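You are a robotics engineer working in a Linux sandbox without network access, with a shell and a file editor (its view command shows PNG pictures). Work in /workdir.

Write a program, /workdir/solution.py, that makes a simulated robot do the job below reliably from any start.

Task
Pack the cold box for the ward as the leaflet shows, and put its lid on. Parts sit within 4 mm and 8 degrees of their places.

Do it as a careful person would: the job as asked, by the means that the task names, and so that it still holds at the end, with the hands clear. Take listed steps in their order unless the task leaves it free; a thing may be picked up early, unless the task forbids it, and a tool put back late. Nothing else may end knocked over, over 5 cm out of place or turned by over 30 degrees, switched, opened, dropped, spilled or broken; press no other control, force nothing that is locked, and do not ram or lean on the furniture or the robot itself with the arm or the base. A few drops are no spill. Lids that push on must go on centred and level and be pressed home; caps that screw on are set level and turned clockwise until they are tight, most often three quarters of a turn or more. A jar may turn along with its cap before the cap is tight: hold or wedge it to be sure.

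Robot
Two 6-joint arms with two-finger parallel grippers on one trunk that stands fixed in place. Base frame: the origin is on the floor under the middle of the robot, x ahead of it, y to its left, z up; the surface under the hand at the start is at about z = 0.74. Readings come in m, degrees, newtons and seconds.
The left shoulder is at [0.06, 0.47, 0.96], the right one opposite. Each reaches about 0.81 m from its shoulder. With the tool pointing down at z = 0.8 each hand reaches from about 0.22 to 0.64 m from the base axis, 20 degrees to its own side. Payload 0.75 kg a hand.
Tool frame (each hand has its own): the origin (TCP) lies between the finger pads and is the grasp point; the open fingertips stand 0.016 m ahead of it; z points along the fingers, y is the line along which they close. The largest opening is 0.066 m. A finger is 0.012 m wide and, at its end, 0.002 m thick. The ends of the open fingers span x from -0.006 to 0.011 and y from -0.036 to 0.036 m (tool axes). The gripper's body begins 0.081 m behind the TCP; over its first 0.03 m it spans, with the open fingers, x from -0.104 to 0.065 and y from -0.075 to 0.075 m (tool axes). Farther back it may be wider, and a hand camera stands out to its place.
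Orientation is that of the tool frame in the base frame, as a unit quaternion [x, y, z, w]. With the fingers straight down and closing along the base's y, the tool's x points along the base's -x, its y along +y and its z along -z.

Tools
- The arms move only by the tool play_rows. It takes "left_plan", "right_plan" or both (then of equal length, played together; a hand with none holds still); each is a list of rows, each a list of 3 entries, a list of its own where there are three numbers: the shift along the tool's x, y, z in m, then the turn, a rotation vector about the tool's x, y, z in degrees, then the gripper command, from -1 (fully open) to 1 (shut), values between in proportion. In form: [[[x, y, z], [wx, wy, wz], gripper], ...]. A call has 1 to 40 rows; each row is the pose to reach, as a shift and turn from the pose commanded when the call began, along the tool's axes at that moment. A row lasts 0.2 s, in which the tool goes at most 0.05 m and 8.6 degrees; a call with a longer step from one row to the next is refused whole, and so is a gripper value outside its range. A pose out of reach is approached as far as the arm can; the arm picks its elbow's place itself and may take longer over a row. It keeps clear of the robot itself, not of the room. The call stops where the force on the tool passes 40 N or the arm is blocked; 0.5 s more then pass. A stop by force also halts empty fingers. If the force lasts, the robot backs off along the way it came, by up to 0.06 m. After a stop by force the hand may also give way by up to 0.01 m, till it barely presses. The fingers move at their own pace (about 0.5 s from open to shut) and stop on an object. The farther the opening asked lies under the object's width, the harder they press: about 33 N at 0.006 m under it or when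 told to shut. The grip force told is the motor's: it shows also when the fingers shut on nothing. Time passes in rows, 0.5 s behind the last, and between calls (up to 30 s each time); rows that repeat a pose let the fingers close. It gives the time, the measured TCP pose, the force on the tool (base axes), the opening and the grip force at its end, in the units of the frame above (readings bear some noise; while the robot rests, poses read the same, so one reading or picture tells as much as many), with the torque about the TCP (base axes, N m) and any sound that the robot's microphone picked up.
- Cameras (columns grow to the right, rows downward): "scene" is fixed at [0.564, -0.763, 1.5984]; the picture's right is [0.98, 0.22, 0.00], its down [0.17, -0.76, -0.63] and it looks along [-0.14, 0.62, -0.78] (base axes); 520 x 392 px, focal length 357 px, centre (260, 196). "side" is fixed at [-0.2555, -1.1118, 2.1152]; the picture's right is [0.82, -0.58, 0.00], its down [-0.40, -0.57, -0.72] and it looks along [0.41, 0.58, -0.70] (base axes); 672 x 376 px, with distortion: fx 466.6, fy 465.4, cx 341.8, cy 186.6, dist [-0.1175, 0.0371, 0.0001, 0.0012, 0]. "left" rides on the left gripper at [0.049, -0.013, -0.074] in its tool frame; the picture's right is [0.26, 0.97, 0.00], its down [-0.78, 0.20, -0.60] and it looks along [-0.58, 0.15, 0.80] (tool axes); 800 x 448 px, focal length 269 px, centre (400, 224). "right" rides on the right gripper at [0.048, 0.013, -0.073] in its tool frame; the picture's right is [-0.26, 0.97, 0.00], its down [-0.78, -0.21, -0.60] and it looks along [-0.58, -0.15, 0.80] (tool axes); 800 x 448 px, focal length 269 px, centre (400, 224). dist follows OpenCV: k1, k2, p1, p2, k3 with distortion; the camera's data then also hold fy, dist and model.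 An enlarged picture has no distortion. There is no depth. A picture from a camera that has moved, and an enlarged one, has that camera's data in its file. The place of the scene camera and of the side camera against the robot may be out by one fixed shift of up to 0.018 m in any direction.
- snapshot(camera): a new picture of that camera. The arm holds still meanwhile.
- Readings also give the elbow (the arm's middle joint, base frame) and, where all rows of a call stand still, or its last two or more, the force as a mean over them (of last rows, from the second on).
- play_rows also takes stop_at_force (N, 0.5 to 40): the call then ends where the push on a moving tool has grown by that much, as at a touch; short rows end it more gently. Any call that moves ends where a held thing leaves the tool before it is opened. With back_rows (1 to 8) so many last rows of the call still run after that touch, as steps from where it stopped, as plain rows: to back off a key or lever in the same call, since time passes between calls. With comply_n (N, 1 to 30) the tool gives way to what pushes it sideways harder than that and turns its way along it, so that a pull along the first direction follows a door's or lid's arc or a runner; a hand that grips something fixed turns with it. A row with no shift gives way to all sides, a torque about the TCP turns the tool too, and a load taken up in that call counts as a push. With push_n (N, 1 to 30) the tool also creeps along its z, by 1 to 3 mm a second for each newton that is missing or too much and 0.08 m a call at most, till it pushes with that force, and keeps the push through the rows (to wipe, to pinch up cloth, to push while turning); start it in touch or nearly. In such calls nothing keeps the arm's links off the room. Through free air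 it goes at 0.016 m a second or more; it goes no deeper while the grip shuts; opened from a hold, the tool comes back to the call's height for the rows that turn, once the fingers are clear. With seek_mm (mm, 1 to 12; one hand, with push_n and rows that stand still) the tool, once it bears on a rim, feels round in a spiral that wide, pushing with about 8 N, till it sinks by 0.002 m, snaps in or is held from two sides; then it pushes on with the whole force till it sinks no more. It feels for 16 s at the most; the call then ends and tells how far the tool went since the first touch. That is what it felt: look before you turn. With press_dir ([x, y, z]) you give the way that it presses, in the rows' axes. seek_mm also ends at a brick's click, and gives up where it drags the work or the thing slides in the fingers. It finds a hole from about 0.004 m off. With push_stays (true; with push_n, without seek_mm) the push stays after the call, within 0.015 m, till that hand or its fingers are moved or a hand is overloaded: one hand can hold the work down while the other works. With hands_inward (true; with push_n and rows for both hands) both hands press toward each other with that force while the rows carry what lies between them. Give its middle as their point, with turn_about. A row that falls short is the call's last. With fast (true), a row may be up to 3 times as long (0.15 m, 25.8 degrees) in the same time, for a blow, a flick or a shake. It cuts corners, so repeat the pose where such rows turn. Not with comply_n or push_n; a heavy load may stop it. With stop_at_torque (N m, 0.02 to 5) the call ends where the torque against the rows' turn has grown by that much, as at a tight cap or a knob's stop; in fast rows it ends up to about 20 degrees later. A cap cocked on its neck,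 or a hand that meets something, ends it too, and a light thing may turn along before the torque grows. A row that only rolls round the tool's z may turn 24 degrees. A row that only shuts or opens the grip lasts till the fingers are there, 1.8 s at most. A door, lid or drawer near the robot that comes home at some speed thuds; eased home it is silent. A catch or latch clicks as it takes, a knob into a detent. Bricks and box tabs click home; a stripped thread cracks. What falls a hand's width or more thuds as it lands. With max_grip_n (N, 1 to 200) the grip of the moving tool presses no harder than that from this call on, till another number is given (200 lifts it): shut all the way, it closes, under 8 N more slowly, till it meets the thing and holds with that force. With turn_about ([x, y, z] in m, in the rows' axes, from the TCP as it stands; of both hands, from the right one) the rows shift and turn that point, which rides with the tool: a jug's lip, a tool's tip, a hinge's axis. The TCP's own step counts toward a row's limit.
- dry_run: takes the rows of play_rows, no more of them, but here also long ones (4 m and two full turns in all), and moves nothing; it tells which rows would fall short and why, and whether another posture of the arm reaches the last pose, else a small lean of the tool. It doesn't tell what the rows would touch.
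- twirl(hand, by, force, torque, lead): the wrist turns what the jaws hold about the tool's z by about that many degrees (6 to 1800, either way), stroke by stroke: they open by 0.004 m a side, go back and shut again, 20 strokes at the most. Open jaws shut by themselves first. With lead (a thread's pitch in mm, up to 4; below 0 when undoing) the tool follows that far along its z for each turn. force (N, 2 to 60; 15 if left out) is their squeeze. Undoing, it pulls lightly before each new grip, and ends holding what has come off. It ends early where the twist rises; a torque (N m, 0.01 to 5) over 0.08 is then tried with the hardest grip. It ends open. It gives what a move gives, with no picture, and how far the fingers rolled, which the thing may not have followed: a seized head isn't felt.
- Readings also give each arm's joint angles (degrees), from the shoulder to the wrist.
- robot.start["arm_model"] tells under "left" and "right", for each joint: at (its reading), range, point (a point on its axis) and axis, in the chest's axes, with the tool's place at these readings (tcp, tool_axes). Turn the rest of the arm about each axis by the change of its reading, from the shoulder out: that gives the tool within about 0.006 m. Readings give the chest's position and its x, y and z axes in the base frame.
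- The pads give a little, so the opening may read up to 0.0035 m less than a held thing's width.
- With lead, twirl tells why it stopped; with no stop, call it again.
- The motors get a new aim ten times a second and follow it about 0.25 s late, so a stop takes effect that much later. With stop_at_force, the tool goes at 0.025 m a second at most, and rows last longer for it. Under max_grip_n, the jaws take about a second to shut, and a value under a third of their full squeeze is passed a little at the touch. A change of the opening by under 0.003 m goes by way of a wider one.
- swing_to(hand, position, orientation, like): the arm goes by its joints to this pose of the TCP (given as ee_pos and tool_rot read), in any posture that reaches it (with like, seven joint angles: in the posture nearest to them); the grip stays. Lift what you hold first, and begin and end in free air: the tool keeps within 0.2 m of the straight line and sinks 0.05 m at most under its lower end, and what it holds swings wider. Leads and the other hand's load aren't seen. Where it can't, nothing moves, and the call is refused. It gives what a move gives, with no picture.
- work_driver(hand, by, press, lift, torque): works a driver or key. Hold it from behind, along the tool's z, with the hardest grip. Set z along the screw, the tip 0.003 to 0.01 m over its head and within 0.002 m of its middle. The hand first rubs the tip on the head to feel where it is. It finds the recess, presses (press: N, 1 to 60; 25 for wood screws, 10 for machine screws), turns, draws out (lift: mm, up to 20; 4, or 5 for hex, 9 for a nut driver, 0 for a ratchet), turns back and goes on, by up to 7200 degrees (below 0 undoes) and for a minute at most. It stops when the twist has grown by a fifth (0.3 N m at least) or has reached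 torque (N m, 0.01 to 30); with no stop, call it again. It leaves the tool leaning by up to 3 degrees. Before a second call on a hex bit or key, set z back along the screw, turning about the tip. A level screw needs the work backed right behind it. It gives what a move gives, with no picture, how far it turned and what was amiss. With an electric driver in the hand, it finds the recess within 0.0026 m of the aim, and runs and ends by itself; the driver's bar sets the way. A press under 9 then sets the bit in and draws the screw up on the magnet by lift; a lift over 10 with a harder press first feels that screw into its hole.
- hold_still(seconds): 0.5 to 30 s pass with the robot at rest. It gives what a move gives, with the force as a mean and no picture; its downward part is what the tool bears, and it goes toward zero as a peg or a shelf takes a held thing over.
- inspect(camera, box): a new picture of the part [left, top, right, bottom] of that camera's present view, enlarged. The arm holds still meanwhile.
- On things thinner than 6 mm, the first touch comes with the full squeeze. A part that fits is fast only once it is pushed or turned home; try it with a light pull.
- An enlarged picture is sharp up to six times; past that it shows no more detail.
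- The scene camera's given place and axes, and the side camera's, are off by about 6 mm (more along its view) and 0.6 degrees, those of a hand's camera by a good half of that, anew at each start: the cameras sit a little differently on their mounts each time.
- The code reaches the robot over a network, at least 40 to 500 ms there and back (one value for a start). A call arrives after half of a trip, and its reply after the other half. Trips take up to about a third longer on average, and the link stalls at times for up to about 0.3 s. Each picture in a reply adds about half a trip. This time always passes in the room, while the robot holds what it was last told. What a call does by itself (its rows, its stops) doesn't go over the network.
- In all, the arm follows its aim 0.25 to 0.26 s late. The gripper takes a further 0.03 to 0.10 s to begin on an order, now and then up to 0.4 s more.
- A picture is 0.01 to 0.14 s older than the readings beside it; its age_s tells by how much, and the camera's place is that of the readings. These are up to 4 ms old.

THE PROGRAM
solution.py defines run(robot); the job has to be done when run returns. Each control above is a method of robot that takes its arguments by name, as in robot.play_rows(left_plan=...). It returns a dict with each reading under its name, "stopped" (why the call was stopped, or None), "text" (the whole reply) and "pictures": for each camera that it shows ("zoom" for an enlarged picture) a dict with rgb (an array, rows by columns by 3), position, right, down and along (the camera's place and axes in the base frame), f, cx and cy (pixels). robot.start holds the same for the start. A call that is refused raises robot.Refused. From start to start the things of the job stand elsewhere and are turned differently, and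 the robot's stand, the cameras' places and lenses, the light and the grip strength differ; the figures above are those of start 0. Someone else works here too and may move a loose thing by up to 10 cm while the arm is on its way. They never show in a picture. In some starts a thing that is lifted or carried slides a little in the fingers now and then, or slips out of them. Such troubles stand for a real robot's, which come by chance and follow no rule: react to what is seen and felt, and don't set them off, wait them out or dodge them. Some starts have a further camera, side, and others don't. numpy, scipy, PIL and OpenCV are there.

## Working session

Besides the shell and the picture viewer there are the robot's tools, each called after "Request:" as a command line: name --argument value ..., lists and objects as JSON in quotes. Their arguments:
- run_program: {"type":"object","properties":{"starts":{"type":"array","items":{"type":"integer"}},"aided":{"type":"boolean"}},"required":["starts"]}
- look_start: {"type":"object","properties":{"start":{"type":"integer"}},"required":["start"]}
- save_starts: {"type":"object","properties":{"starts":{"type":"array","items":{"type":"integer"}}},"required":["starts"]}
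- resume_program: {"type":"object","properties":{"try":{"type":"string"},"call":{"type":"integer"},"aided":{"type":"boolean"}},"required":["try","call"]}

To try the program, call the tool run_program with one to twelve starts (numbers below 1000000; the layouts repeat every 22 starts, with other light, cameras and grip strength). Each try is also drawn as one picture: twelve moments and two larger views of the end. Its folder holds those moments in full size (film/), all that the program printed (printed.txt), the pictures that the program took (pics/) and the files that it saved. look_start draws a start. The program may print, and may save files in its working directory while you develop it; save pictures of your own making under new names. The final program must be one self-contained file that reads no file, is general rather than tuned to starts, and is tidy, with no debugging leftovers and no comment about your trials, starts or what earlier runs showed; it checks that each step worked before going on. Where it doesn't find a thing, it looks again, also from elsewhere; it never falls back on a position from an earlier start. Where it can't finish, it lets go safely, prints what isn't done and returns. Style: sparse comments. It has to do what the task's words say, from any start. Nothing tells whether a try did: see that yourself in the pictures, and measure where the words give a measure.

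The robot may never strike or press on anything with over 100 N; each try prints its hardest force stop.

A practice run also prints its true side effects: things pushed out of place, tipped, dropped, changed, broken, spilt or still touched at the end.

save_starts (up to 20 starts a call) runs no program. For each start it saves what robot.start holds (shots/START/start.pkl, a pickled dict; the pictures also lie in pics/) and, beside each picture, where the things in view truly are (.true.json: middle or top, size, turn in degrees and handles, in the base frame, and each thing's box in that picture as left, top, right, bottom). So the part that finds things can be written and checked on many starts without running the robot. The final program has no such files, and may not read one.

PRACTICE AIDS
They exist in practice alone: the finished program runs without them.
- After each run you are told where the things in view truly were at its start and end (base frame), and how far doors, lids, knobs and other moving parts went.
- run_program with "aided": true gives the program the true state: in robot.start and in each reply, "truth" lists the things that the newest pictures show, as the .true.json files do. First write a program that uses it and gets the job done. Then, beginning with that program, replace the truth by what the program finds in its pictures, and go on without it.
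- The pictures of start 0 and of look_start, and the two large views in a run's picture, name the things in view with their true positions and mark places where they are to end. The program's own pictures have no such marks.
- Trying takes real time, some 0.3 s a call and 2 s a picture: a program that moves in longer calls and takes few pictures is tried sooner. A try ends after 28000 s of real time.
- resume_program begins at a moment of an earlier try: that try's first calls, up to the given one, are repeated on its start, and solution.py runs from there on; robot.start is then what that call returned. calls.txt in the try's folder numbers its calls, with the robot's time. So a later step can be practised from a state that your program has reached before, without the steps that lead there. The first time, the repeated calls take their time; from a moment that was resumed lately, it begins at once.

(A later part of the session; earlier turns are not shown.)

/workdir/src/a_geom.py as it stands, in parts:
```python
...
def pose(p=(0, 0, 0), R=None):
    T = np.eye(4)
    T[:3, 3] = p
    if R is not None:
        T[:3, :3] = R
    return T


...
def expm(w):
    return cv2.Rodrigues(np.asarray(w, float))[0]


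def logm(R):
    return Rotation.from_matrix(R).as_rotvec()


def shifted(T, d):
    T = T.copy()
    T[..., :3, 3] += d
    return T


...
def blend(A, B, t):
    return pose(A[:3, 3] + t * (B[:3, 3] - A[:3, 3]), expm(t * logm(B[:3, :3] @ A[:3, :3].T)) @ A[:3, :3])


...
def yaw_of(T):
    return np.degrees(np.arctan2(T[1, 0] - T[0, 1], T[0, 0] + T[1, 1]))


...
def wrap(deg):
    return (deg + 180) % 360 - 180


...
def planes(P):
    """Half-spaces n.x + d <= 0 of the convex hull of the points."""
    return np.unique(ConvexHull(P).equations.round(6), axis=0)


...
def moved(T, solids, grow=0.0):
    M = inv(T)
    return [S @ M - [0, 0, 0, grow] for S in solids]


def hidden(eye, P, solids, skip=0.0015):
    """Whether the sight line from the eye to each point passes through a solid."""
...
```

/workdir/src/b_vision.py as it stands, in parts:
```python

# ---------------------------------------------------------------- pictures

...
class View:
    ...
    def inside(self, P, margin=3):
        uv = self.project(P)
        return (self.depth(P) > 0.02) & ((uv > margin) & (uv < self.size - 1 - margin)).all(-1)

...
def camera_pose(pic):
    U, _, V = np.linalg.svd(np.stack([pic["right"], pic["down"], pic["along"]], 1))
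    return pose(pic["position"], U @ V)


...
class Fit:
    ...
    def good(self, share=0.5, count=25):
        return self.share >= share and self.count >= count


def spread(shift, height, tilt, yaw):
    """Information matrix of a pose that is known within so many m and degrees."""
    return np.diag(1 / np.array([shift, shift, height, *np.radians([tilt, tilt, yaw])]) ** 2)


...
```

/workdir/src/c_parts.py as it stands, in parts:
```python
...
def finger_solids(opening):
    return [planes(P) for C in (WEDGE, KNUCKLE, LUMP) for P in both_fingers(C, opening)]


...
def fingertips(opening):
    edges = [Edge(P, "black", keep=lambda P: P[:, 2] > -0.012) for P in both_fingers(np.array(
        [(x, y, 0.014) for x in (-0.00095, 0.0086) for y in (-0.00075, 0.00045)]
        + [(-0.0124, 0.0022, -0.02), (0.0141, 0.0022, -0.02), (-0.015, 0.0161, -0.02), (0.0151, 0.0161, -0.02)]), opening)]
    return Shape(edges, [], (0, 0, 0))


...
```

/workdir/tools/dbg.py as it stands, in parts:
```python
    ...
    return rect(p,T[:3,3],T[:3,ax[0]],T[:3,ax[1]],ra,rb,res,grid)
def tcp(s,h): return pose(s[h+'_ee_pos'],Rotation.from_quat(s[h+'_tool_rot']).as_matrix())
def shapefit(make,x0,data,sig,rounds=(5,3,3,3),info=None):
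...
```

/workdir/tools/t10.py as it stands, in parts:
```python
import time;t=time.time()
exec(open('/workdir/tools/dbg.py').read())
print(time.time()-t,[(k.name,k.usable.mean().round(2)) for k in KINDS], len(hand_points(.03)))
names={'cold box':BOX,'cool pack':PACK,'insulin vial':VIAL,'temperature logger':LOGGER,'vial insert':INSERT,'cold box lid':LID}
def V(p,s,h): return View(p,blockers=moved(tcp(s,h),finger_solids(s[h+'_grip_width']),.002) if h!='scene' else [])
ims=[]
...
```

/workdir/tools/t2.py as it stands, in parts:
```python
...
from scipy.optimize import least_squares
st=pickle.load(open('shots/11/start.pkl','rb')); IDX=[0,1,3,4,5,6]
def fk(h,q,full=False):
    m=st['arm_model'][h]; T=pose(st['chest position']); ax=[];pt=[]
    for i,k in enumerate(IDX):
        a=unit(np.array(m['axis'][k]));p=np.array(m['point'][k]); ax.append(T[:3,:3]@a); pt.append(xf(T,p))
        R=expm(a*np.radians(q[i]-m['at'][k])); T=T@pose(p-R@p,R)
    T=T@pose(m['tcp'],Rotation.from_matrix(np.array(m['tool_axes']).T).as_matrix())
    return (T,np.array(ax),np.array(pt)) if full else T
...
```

View /workdir/view/a.png

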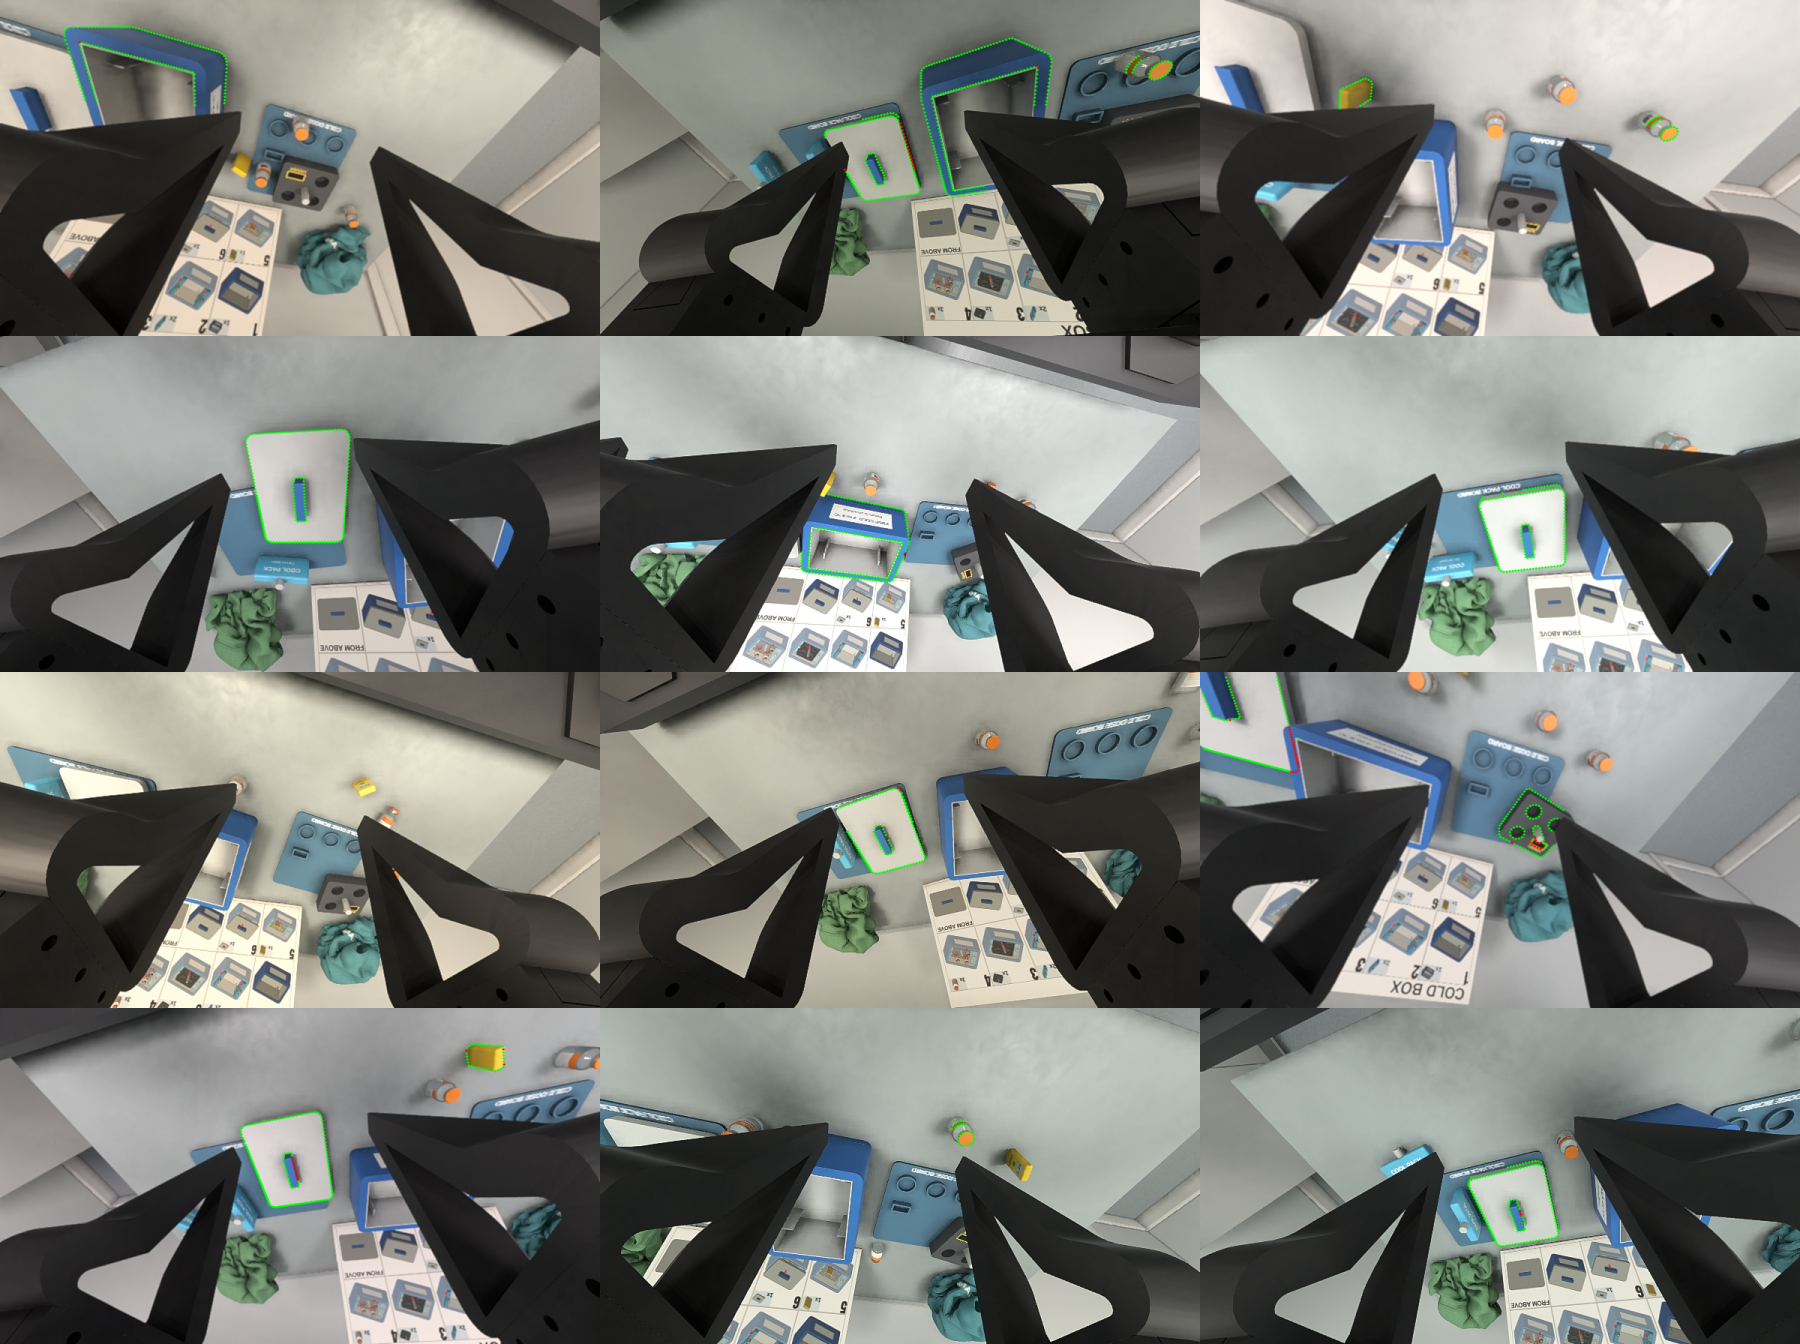

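```bash
cd /workdir; cat > src/d_arm.py <<'EOF'


# ---------------------------------------------------------------- the arms

UPPER, FOREARM, HAND = np.array([0.06, 0.0, 0.3]), 0.3, 0.1998
BEND = np.degrees(np.arctan2(UPPER[0], UPPER[2]))
JOINTS = "zyyzyz"
LONGEST = 0.602

# What may differ between the read and the true arm: joint zeros, give under load, and the hand's seat.
DOUBTS = np.array([0.7, 1.0, 1.0, 3.0, 3.0, 3.0] + [1.0, 1.0, 1.5, 1.5] + [0.004] * 3 + [0.008] * 3)


class Stuck(Exception):
    pass


class Slipped(Exception):
    pass


def links(shoulder, q):
    """Frames behind each joint, and the tool's."""
    T, out = pose(shoulder), []
    for i, step in enumerate([(0, 0, 0), UPPER, (0, 0, 0), (0, 0, FOREARM), (0, 0, 0), (0, 0, HAND)]):
        T = T @ rot(JOINTS[i], q[..., i])
        out.append(T)
        T = T @ pose(step)
    return out + [T]


def joints(shoulder, T):
    """Joint angles for tool poses, drawn in where they lie too far out, and how far that is."""
    w = T[..., :3, 3] - HAND * T[..., :3, 2] - shoulder
    r, z, a = np.hypot(w[..., 0], w[..., 1]), w[..., 2], norm(UPPER)
    short = np.maximum(r - np.sqrt(np.maximum(LONGEST ** 2 - z * z, 0.01)), 0)
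    r = r - short
    e = np.arccos(np.clip((r * r + z * z - a * a - FOREARM ** 2) / (2 * a * FOREARM), -1, 1))
    lean = np.arctan2(r, z) - np.arctan2(FOREARM * np.sin(e), a + FOREARM * np.cos(e))
    turn, lean, e = np.degrees([np.arctan2(w[..., 1], w[..., 0]), lean, e])
    M = rot("y", -lean - e) @ rot("z", -turn) @ T
    wrist = np.degrees([np.arctan2(M[..., 1, 2], M[..., 0, 2]), np.arccos(np.clip(M[..., 2, 2], -1, 1)),
                        np.arctan2(M[..., 2, 1], -M[..., 2, 0])])
    return np.stack([turn, lean - BEND, e + BEND, *wrist], -1), short


def strain(q, short):
    """How awkward postures are; infinite where they will not do."""
    elbow, roll, pitch, spin = q[..., 2], np.abs(q[..., 3]), q[..., 4], np.abs(q[..., 5])
    cost = ((np.maximum(55 - elbow, 0) / 18) ** 2 + (np.maximum(42 - pitch, 0) / 14) ** 2 + (roll / 70) ** 2
            + (spin / 200) ** 2 + (np.maximum(spin - 145, 0) / 15) ** 2 + (np.maximum(pitch - 105, 0) / 10) ** 2)
    fine = (short == 0) & (elbow < 150) & (pitch > 14) & (pitch < 120) & (roll < 130) & (spin < 166) & (np.abs(q[..., 0]) < 115)
    return np.where(fine, cost, np.inf)


def loads(q):
    """Gravity's lever on shoulder, elbow, forearm and wrist, about 1 at the most."""
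    s1, s2 = np.sin(np.radians(q[..., 1] + BEND)), np.sin(np.radians(q[..., 1] + q[..., 2]))
    c2, (_, _, _, s3, s4, _), (_, _, _, c3, c4, _) = (np.cos(np.radians(q[..., 1] + q[..., 2])),
                                                     np.moveaxis(np.sin(np.radians(q)), -1, 0), np.moveaxis(np.cos(np.radians(q)), -1, 0))
    out = s2 * c4 + c2 * c3 * s4
    return np.stack([0.62 * s1 + 0.42 * s2 + 0.07 * out, 0.9 * s2 + 0.15 * out, -s2 * s3 * s4, s2 * c3 * c4 + c2 * s4], -1)


def ease(n):
    t = np.arange(1, n + 1) / n
    return t * t * (3 - 2 * t)


class Arm:
    def __init__(self, robot, side):
        start = robot.start
        self.robot, self.side, self.sign = robot, side, 1 if side == "left" else -1
        self.shoulder = np.add(start["chest position"], start["arm_model"][side]["point"][1])
        self.errors = np.zeros(len(DOUBTS))
        self.held, self.hold = None, None
        self.read(start)
        self.aperture = self.opening
        self.given_mount = inv(self.nominal(self.q)) @ camera_pose(start["pictures"][side])
        self.mount = self.given_mount
        self.play = np.zeros(6)
        self.aim = self.nominal(self.order(self.q, self.play))

    def nominal(self, q):
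        return links(self.shoulder, q)[-1]

    def read(self, reply):
        T = pose(reply[self.side + "_ee_pos"], Rotation.from_quat(reply[self.side + "_tool_rot"]).as_matrix())
        self.settle(T)
        self.opening = reply[self.side + "_grip_width"]

    def settle(self, T):
        q, short = joints(self.shoulder, T)
        self.q, self.overreach = q, T[:3, 3] - self.nominal(q)[:3, 3]

    def flex(self, q):
        out = self.errors[:6] + 0 * q
        out[..., 1:5] += self.errors[6:10] * loads(q)
        return out

    @property
    def seat(self):
        return pose(self.errors[10:13], expm(self.errors[13:16]))

    def true(self, q):
        return self.nominal(q + self.flex(q)) @ self.seat

    @property
    def tool(self):
        return shifted(self.true(self.q), self.overreach)

    def solve(self, T):
        """Joint readings at which the tool truly has these poses, and by how much they are out of reach."""
        bent, short = joints(self.shoulder, T @ inv(self.seat))
        return bent - self.flex(bent - self.flex(bent)), short

    def strain(self, T):
        return strain(*self.solve(T))

    def friction(self, q):
        """Sag and dead band of each joint, in degrees."""
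        load = loads(q)[..., :1]
        return load * [0, 1.45, 0, 0, 0, 0] + [0, 0, 0.45, 0, 0, 0], load * [0, 0.95, 0, 0, 0, 0] + [0.3, 0, 0.5, 0.18, 0.15, 0.22]

    def order(self, q, play):
        sag, band = self.friction(q)
        return q - sag + band * play

    def send(self, poses, **options):
        D = inv(self.aim) @ np.array(poses)
        turns = Rotation.from_matrix(D[:, :3, :3]).as_rotvec(degrees=True)
        grip = float(np.clip(1 - self.aperture / 0.033, -1, 1))
        rows = [[d[:3, 3].tolist(), w.tolist(), grip] for d, w in zip(D, turns)]
        reply = self.robot.play_rows(**{self.side + "_plan": rows}, **options)
        self.read(reply)
        self.aim = poses[-1]
        if reply["stopped"] or options:
            self.forget_aim()
        if self.held is not None and self.aperture == 0 and self.opening < 0.005:
            raise Slipped
        return reply

    def forget_aim(self):
        self.play = np.zeros(6)
        self.aim = self.nominal(self.order(self.q, self.play))

    def follow(self, path, touching=False):
        """Goes through these joint readings, leading each joint by its dead band. False if stopped on the way."""
        before, last, play, poses = self.q, self.q, self.play, [self.aim]
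        for q in path:
            play = np.clip(play + (q - last) / 0.08, -1, 1)
            T, last, A = self.nominal(self.order(q, play)), q, poses[-1]
            n = int(max(np.divide(gap(A, T), (0.048, 8.3)))) + 1
            poses += [blend(A, T, (k + 1) / n) for k in range(n)]
        poses = poses[1:]
        while poses:
            n = next((k for k, T in enumerate(poses[:40]) if gap(T, self.aim)[1] > 170), 40)
            if self.send(poses[:n])["stopped"]:
                return False
            poses = poses[n:]
        self.play = play
        if not touching:
            sag, band = self.friction(self.q)
            left = np.clip((self.order(last, play) - self.q + sag) / band, -1, 1)
            self.play = np.where(((self.q - before) * play > 0.3) & (np.abs(play) == 1), play, left)
            self.aim = self.nominal(self.order(self.q, self.play))
        return True

    def line(self, goal, step=0.012, touching=False, via=()):
        """Straight lines of the true tool, at about this many m a row."""
        poses, A = [], self.tool
        for B in list(via) + [goal]:
            n = int(max(np.divide(gap(A, B), (step, 250 * step)))) + 2
            poses, A = poses + [blend(A, B, t) for t in ease(n)], B
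        path = np.unwrap(np.vstack([self.q, self.solve(np.array(poses))[0]]), period=360, axis=0)
        return self.follow(path[1:], touching)

    def reach(self, goal, within=0.001, step=0.012, tries=3, point=(0, 0, 0)):
        """Like line, with corrections till a point on the tool is where it should be."""
        for _ in range(tries):
            if not self.line(goal, step):
                return False
            if norm((xf(self.tool, point) - xf(goal, point)) * [1, 1, 0.5]) < within:
                break
        return True

    def swing(self, stations):
        """Goes by the joints through these postures."""
        Q = np.vstack([self.q, stations])
        fine = np.vstack([a + np.linspace(0, 1, 12, endpoint=False)[:, None] * (b - a) for a, b in zip(Q, Q[1:])] + [Q[-1]])
        T = self.nominal(fine)
        steps = [max(np.divide(gap(A, B), (0.042, 7.6))) for A, B in zip(T, T[1:])]
        run = np.concatenate([[0], np.cumsum(np.maximum(steps, np.abs(np.diff(fine, axis=0)).max(1) / 12) + 1e-9)])
        n = int(run[-1]) + 4
        speed = np.cumsum(np.minimum(np.minimum(np.arange(1, n + 1) / 2, (np.arange(n, 0, -1) / 4) ** 1.5), 1))
        return self.follow(np.stack([np.interp(speed / speed[-1] * run[-1], run, x) for x in fine.T], 1))

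    def grip(self, aperture):
        self.aperture = float(np.clip(aperture, 0, 0.066))
        self.send([self.aim] * 3)

    def solids(self, grow=0.0):
        return moved(self.tool, finger_solids(self.opening) + [planes(C) for C in BODY], grow)

    def picture(self):
        pic = self.robot.snapshot(camera=self.side)["pictures"][self.side]
        self.settle(camera_pose(pic) @ inv(self.given_mount))
        view = View(pic, self.tool @ self.mount)
        view.arm, view.q, view.opening = self, self.q, self.opening
        self.place(view)
        return view

    def place(self, view):
        """Sets a picture's pose by the present calibration."""
        T = self.true(view.q)
        view.T, view.blockers = T @ self.mount, moved(T, finger_solids(view.opening), 0.002)

    def find_fingers(self, views):
        """Corrects the camera's mount by where its pictures show the fingertips."""
        seen = [View({"rgb": v.rgb, "f": v.f, "cx": v.c[0] + 0.5, "cy": v.c[1] + 0.5}, self.given_mount) for v in views]
        F = fit(seen, fingertips(views[0].opening), np.eye(4), spread(0.003, 0.003, 0.2, 0.2), doubt=0.006)
        if F.good(0.5, 40):
            self.mount = inv(F.T) @ self.given_mount


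class Calibration:
    """Learns the arms' errors from pictures of the box, which stands level on the table."""

    def __init__(self, arms):
        self.arms, self.places, self.sightings = arms, [], []
        self.box_moved()

    def box_moved(self):
        self.fresh = True

    def add(self, view, F):
        if self.fresh:
            self.places.append(np.array([*F.T[:2, 3], np.radians(yaw_of(F.T))]))
            self.fresh = False
        k = len(self.places) - 1
        if any(s[0] is view.arm and s[2] == k and np.abs(s[1] - view.q).max() < 7 for s in self.sightings):
            return
        lever = np.eye(6)
        lever[:3, 3:] = np.cross(np.eye(3), view.eye - xf(F.T, BOX.centre)).T
        doubt = lever @ np.linalg.inv(F.info + spread(1, 1, 90, 90)) @ lever.T + np.linalg.inv(spread(0.0012, 0.0012, 0.3, 0.3))
        turn = 180 * (abs(wrap(yaw_of(F.T) - np.degrees(self.places[k][2]))) > 90)
        self.sightings.append((view.arm, view.q, k, rot("z", turn) @ inv(F.T) @ view.T, np.linalg.inv(np.linalg.cholesky(doubt))))
        self.solve()

    def solve(self):
        m = len(DOUBTS)
        weights = np.concatenate([1 / DOUBTS ** 2] * 2 + [np.full(3 * len(self.places), 1e-3)])
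        for step in range(4):
            H = np.diag(weights)
            g = -weights * np.concatenate([a.errors for a in self.arms] + [np.zeros(3 * len(self.places))])
            for arm, q, k, camera, whiten in self.sightings:
                frames = np.array(links(arm.shoulder, q + arm.flex(q)))
                tool, (x, y, yaw) = frames[-1] @ arm.seat, self.places[k]
                model, seen = tool @ arm.mount, at(x, y, TABLE, np.degrees(yaw)) @ camera
                p, R = model[:3, 3], tool[:3, :3].T
                axes = np.array([T[:3, "xyz".index(a)] for T, a in zip(frames, JOINTS)])
                own = np.radians(np.hstack([np.cross(axes, p - frames[:6, :3, 3]), axes]))
                own = np.vstack([own, own[1:5] * loads(q)[:, None], np.hstack([R, 0 * R]), np.hstack([np.cross(R, p - tool[:3, 3]), R])])
                J, i = np.zeros((6, len(H))), m * self.arms.index(arm)
                J[:, i:i + m] = own.T
                J[:, 2 * m + 3 * k:2 * m + 3 * k + 3] = -np.array([[1, 0, 0, 0, 0, 0], [0, 1, 0, 0, 0, 0], [y - p[1], p[0] - x, 0, 0, 0, 1]]).T
                J, r = whiten @ J, whiten @ np.concatenate([seen[:3, 3] - p, logm(seen[:3, :3] @ model[:3, :3].T)])
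                w = 1 / (1 + r @ r / 20) if step else 1.0
                H, g = H + w * J.T @ J, g + w * J.T @ r
            d = np.linalg.solve(H, g)
            for i, arm in enumerate(self.arms):
                arm.errors = arm.errors + d[m * i:m * i + m]
            self.places = list(np.array(self.places) + d[2 * m:].reshape(-1, 3))
EOF
cat > tools/t11.py <<'EOF'
exec(open('/workdir/tools/dbg.py').read())
class R: start=pickle.load(open('shots/11/start.pkl','rb'))
A=Arm(R,'left'); print(A.q,gap(A.tool,tcp(R.start,'left')))
q=np.array([20,30,60,35,50,-70.]);T=A.nominal(q);print(joints(A.shoulder,T))
F=np.array(links(A.shoulder,q)); z=T[:3,2]; print(loads(q),[F[i,:3,'xyz'.index(JOINTS[i])]@np.cross(z,-UP) for i in(3,4)])
# coverage search
X,Y=np.meshgrid(np.arange(.28,.76,.02),np.arange(-.12,.62,.02),indexing='ij'); P=np.stack([X.ravel(),Y.ravel(),0*X.ravel()+.77],1)
pic=R.start['pictures']['left']; v=View(pic); FS=finger_solids(.066)
cands=[]
for x in(.28,.34,.4,.46,.52):
  for y in(.1,.2,.3,.4,.5,.6):
    for z in(1.02,1.1):
      for yaw in range(-150,121,30):
        for p in(-10,5,20):
            T=at(x,y,z,yaw)@DOWN@rot('y',-p); c=A.strain(T)
            if c>1.5: continue
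            v.T=T@A.mount; v.blockers=moved(T,FS,.006); ok=v.inside(P,20); ok[ok]=~hidden(v.eye,P[ok],v.blockers)
            d=P-v.eye; r=norm(d,axis=1); qual=ok*np.clip((.58-r)/.15,0,1)*np.clip((-d[:,2]/r-.5)/.2,0,1)
            cands.append(((x,y,z,yaw,p),qual))
Q=np.array([c[1] for c in cands]); print(len(cands))
for n in(3,4):
  sel=list(range(n))
  val=lambda S:(1-np.exp(-1.5*S)).mean(-1)
  best=None
  for seed in range(6):
    sel=list(np.random.RandomState(seed).choice(len(Q),n))
    for it in range(12):
        i=it%n; sel[i]=int(val(Q+sum(Q[j] for k,j in enumerate(sel) if k!=i)).argmax())
    if best is None or val(Q[sel].sum(0))>best[0]: best=(val(Q[sel].sum(0)),sel)
  print(best[0],[cands[j][0] for j in best[1]])
  for row in Q[best[1]].sum(0).reshape(X.shape)[::-2,::-1]: print(''.join('%d'%min(9,round(2*x)) for x in row))
EOF
python3 tools/t11.py
```

```text
[-52.5591  20.5277  76.5881  -0.0086  84.1906 -52.4435] (np.float64(0.0), np.float64(5.968716823281499e-15))
(array([ 20.,  30.,  60.,  35.,  50., -70.]), np.float64(0.0))
[ 0.8743  0.9964 -0.4394  0.5265] [np.float64(-0.439385041770705), np.float64(0.5265407845183635)]
1467
0.7331830978624927 [(0.46, 0.2, 1.02, -120, -10), (0.34, 0.5, 1.02, -90, -10), (0.46, 0.2, 1.02, -60, -10)]
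0001111111111120000222222233222100000
1111122211222222000222222443333111000
1111233322222222202222244444422111110
2222223322222222222222444442222221111
2222222222222222244444444222222222111
2222222000222222244554444222222222211
2222222000002224665555444444444422211
2222222000222246666555544422222222211
2222222222222224666655522222222222211
2222222222222244446633554222222222211
2222222222222244444233332442222222111
0222222222222444442211332224222221111
0.8288693535646965 [(0.46, 0.2, 1.02, -90, -10), (0.52, 0.3, 1.02, 30, 5), (0.34, 0.5, 1.02, -90, -10), (0.46, 0.2, 1.02, -150, -10)]
1111122222224222222222422222311111100
1222233322224422222244422242222111110
1233333322222442224444224222222221211
2222444422222444444444422222224433221
2222222422222244444464222444444443322
2222222022222244446554444444444222211
2224444222222226865555444442222222211
3444444222444466666555544442222222211
3444444444446444666655544444422222211
3344444444644444444455332222222422211
3344444464444442244435332222222222100
1334446444442222224435532222222221111
```

```bash
cd /workdir; df -h . | tail -1; mkdir -p dev; cat > dev/rec.py <<'EOF'


import pickle, time, traceback
LOG = []


class Recorder:
    def __init__(self, robot):
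        self.robot, self.start, self.Refused, self.n = robot, robot.start, robot.Refused, 0
        self.keep("start", {}, robot.start)

    def keep(self, name, args, r):
        d = {k: v for k, v in r.items() if k not in ("pictures",)}
        d["pictures"] = {c: {k: v for k, v in p.items() if k != "rgb"} for c, p in r.get("pictures", {}).items()}
        LOG.append(dict(call=name, n=self.n, args=args, reply=d, wall=time.time()))
        if "t" in r: self.t = r["t"]
        if "truth" in r: self.truth = r["truth"]
        if r.get("stopped"): print("   STOPPED", self.n, r["stopped"])

    def __getattr__(self, name):
        f = getattr(self.robot, name)

        def call(**args):
            r = f(**args)
            self.n += 1
            self.keep(name, args, r)
            return r
        return call


real_run = run


def run(robot):
    np.set_printoptions(precision=4, suppress=True, linewidth=170)
    try:
        real_run(Recorder(robot))
    except Exception:
        print(traceback.format_exc())
    finally:
        pickle.dump(LOG, open("log.pkl", "wb"))
EOF
cat > exp/e6.py <<'EOF'
def run(robot):
    L,R=Arm(robot,'left'),Arm(robot,'right')
    def go(a,x,y,z,yaw,p,snap=True):
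        q,_=a.solve(at(x,y*a.sign,z,yaw*a.sign)@DOWN@rot('y',-p)); a.swing([q]); print(a.side,q,(a.q-q).round(2),(a.tool-a.true(q))[:3,3]*1e3)
        if snap: a.picture()
    S=[(.34,.5,1.02,-90,-10),(.46,.2,1.02,-150,-10),(.46,.2,1.02,-90,-10),(.3,.22,1.02,-30,0),(.52,.3,1.02,30,5)]
    go(R,*S[0])
    for s in S[1:]+S[:1]: go(L,*s)
    for s in S[1:]: go(R,*s)
EOF
cat src/[a-d]_*.py exp/e6.py dev/rec.py > solution.py
```

```text
/dev/vda        252G  1.8G   80G   3% /
```

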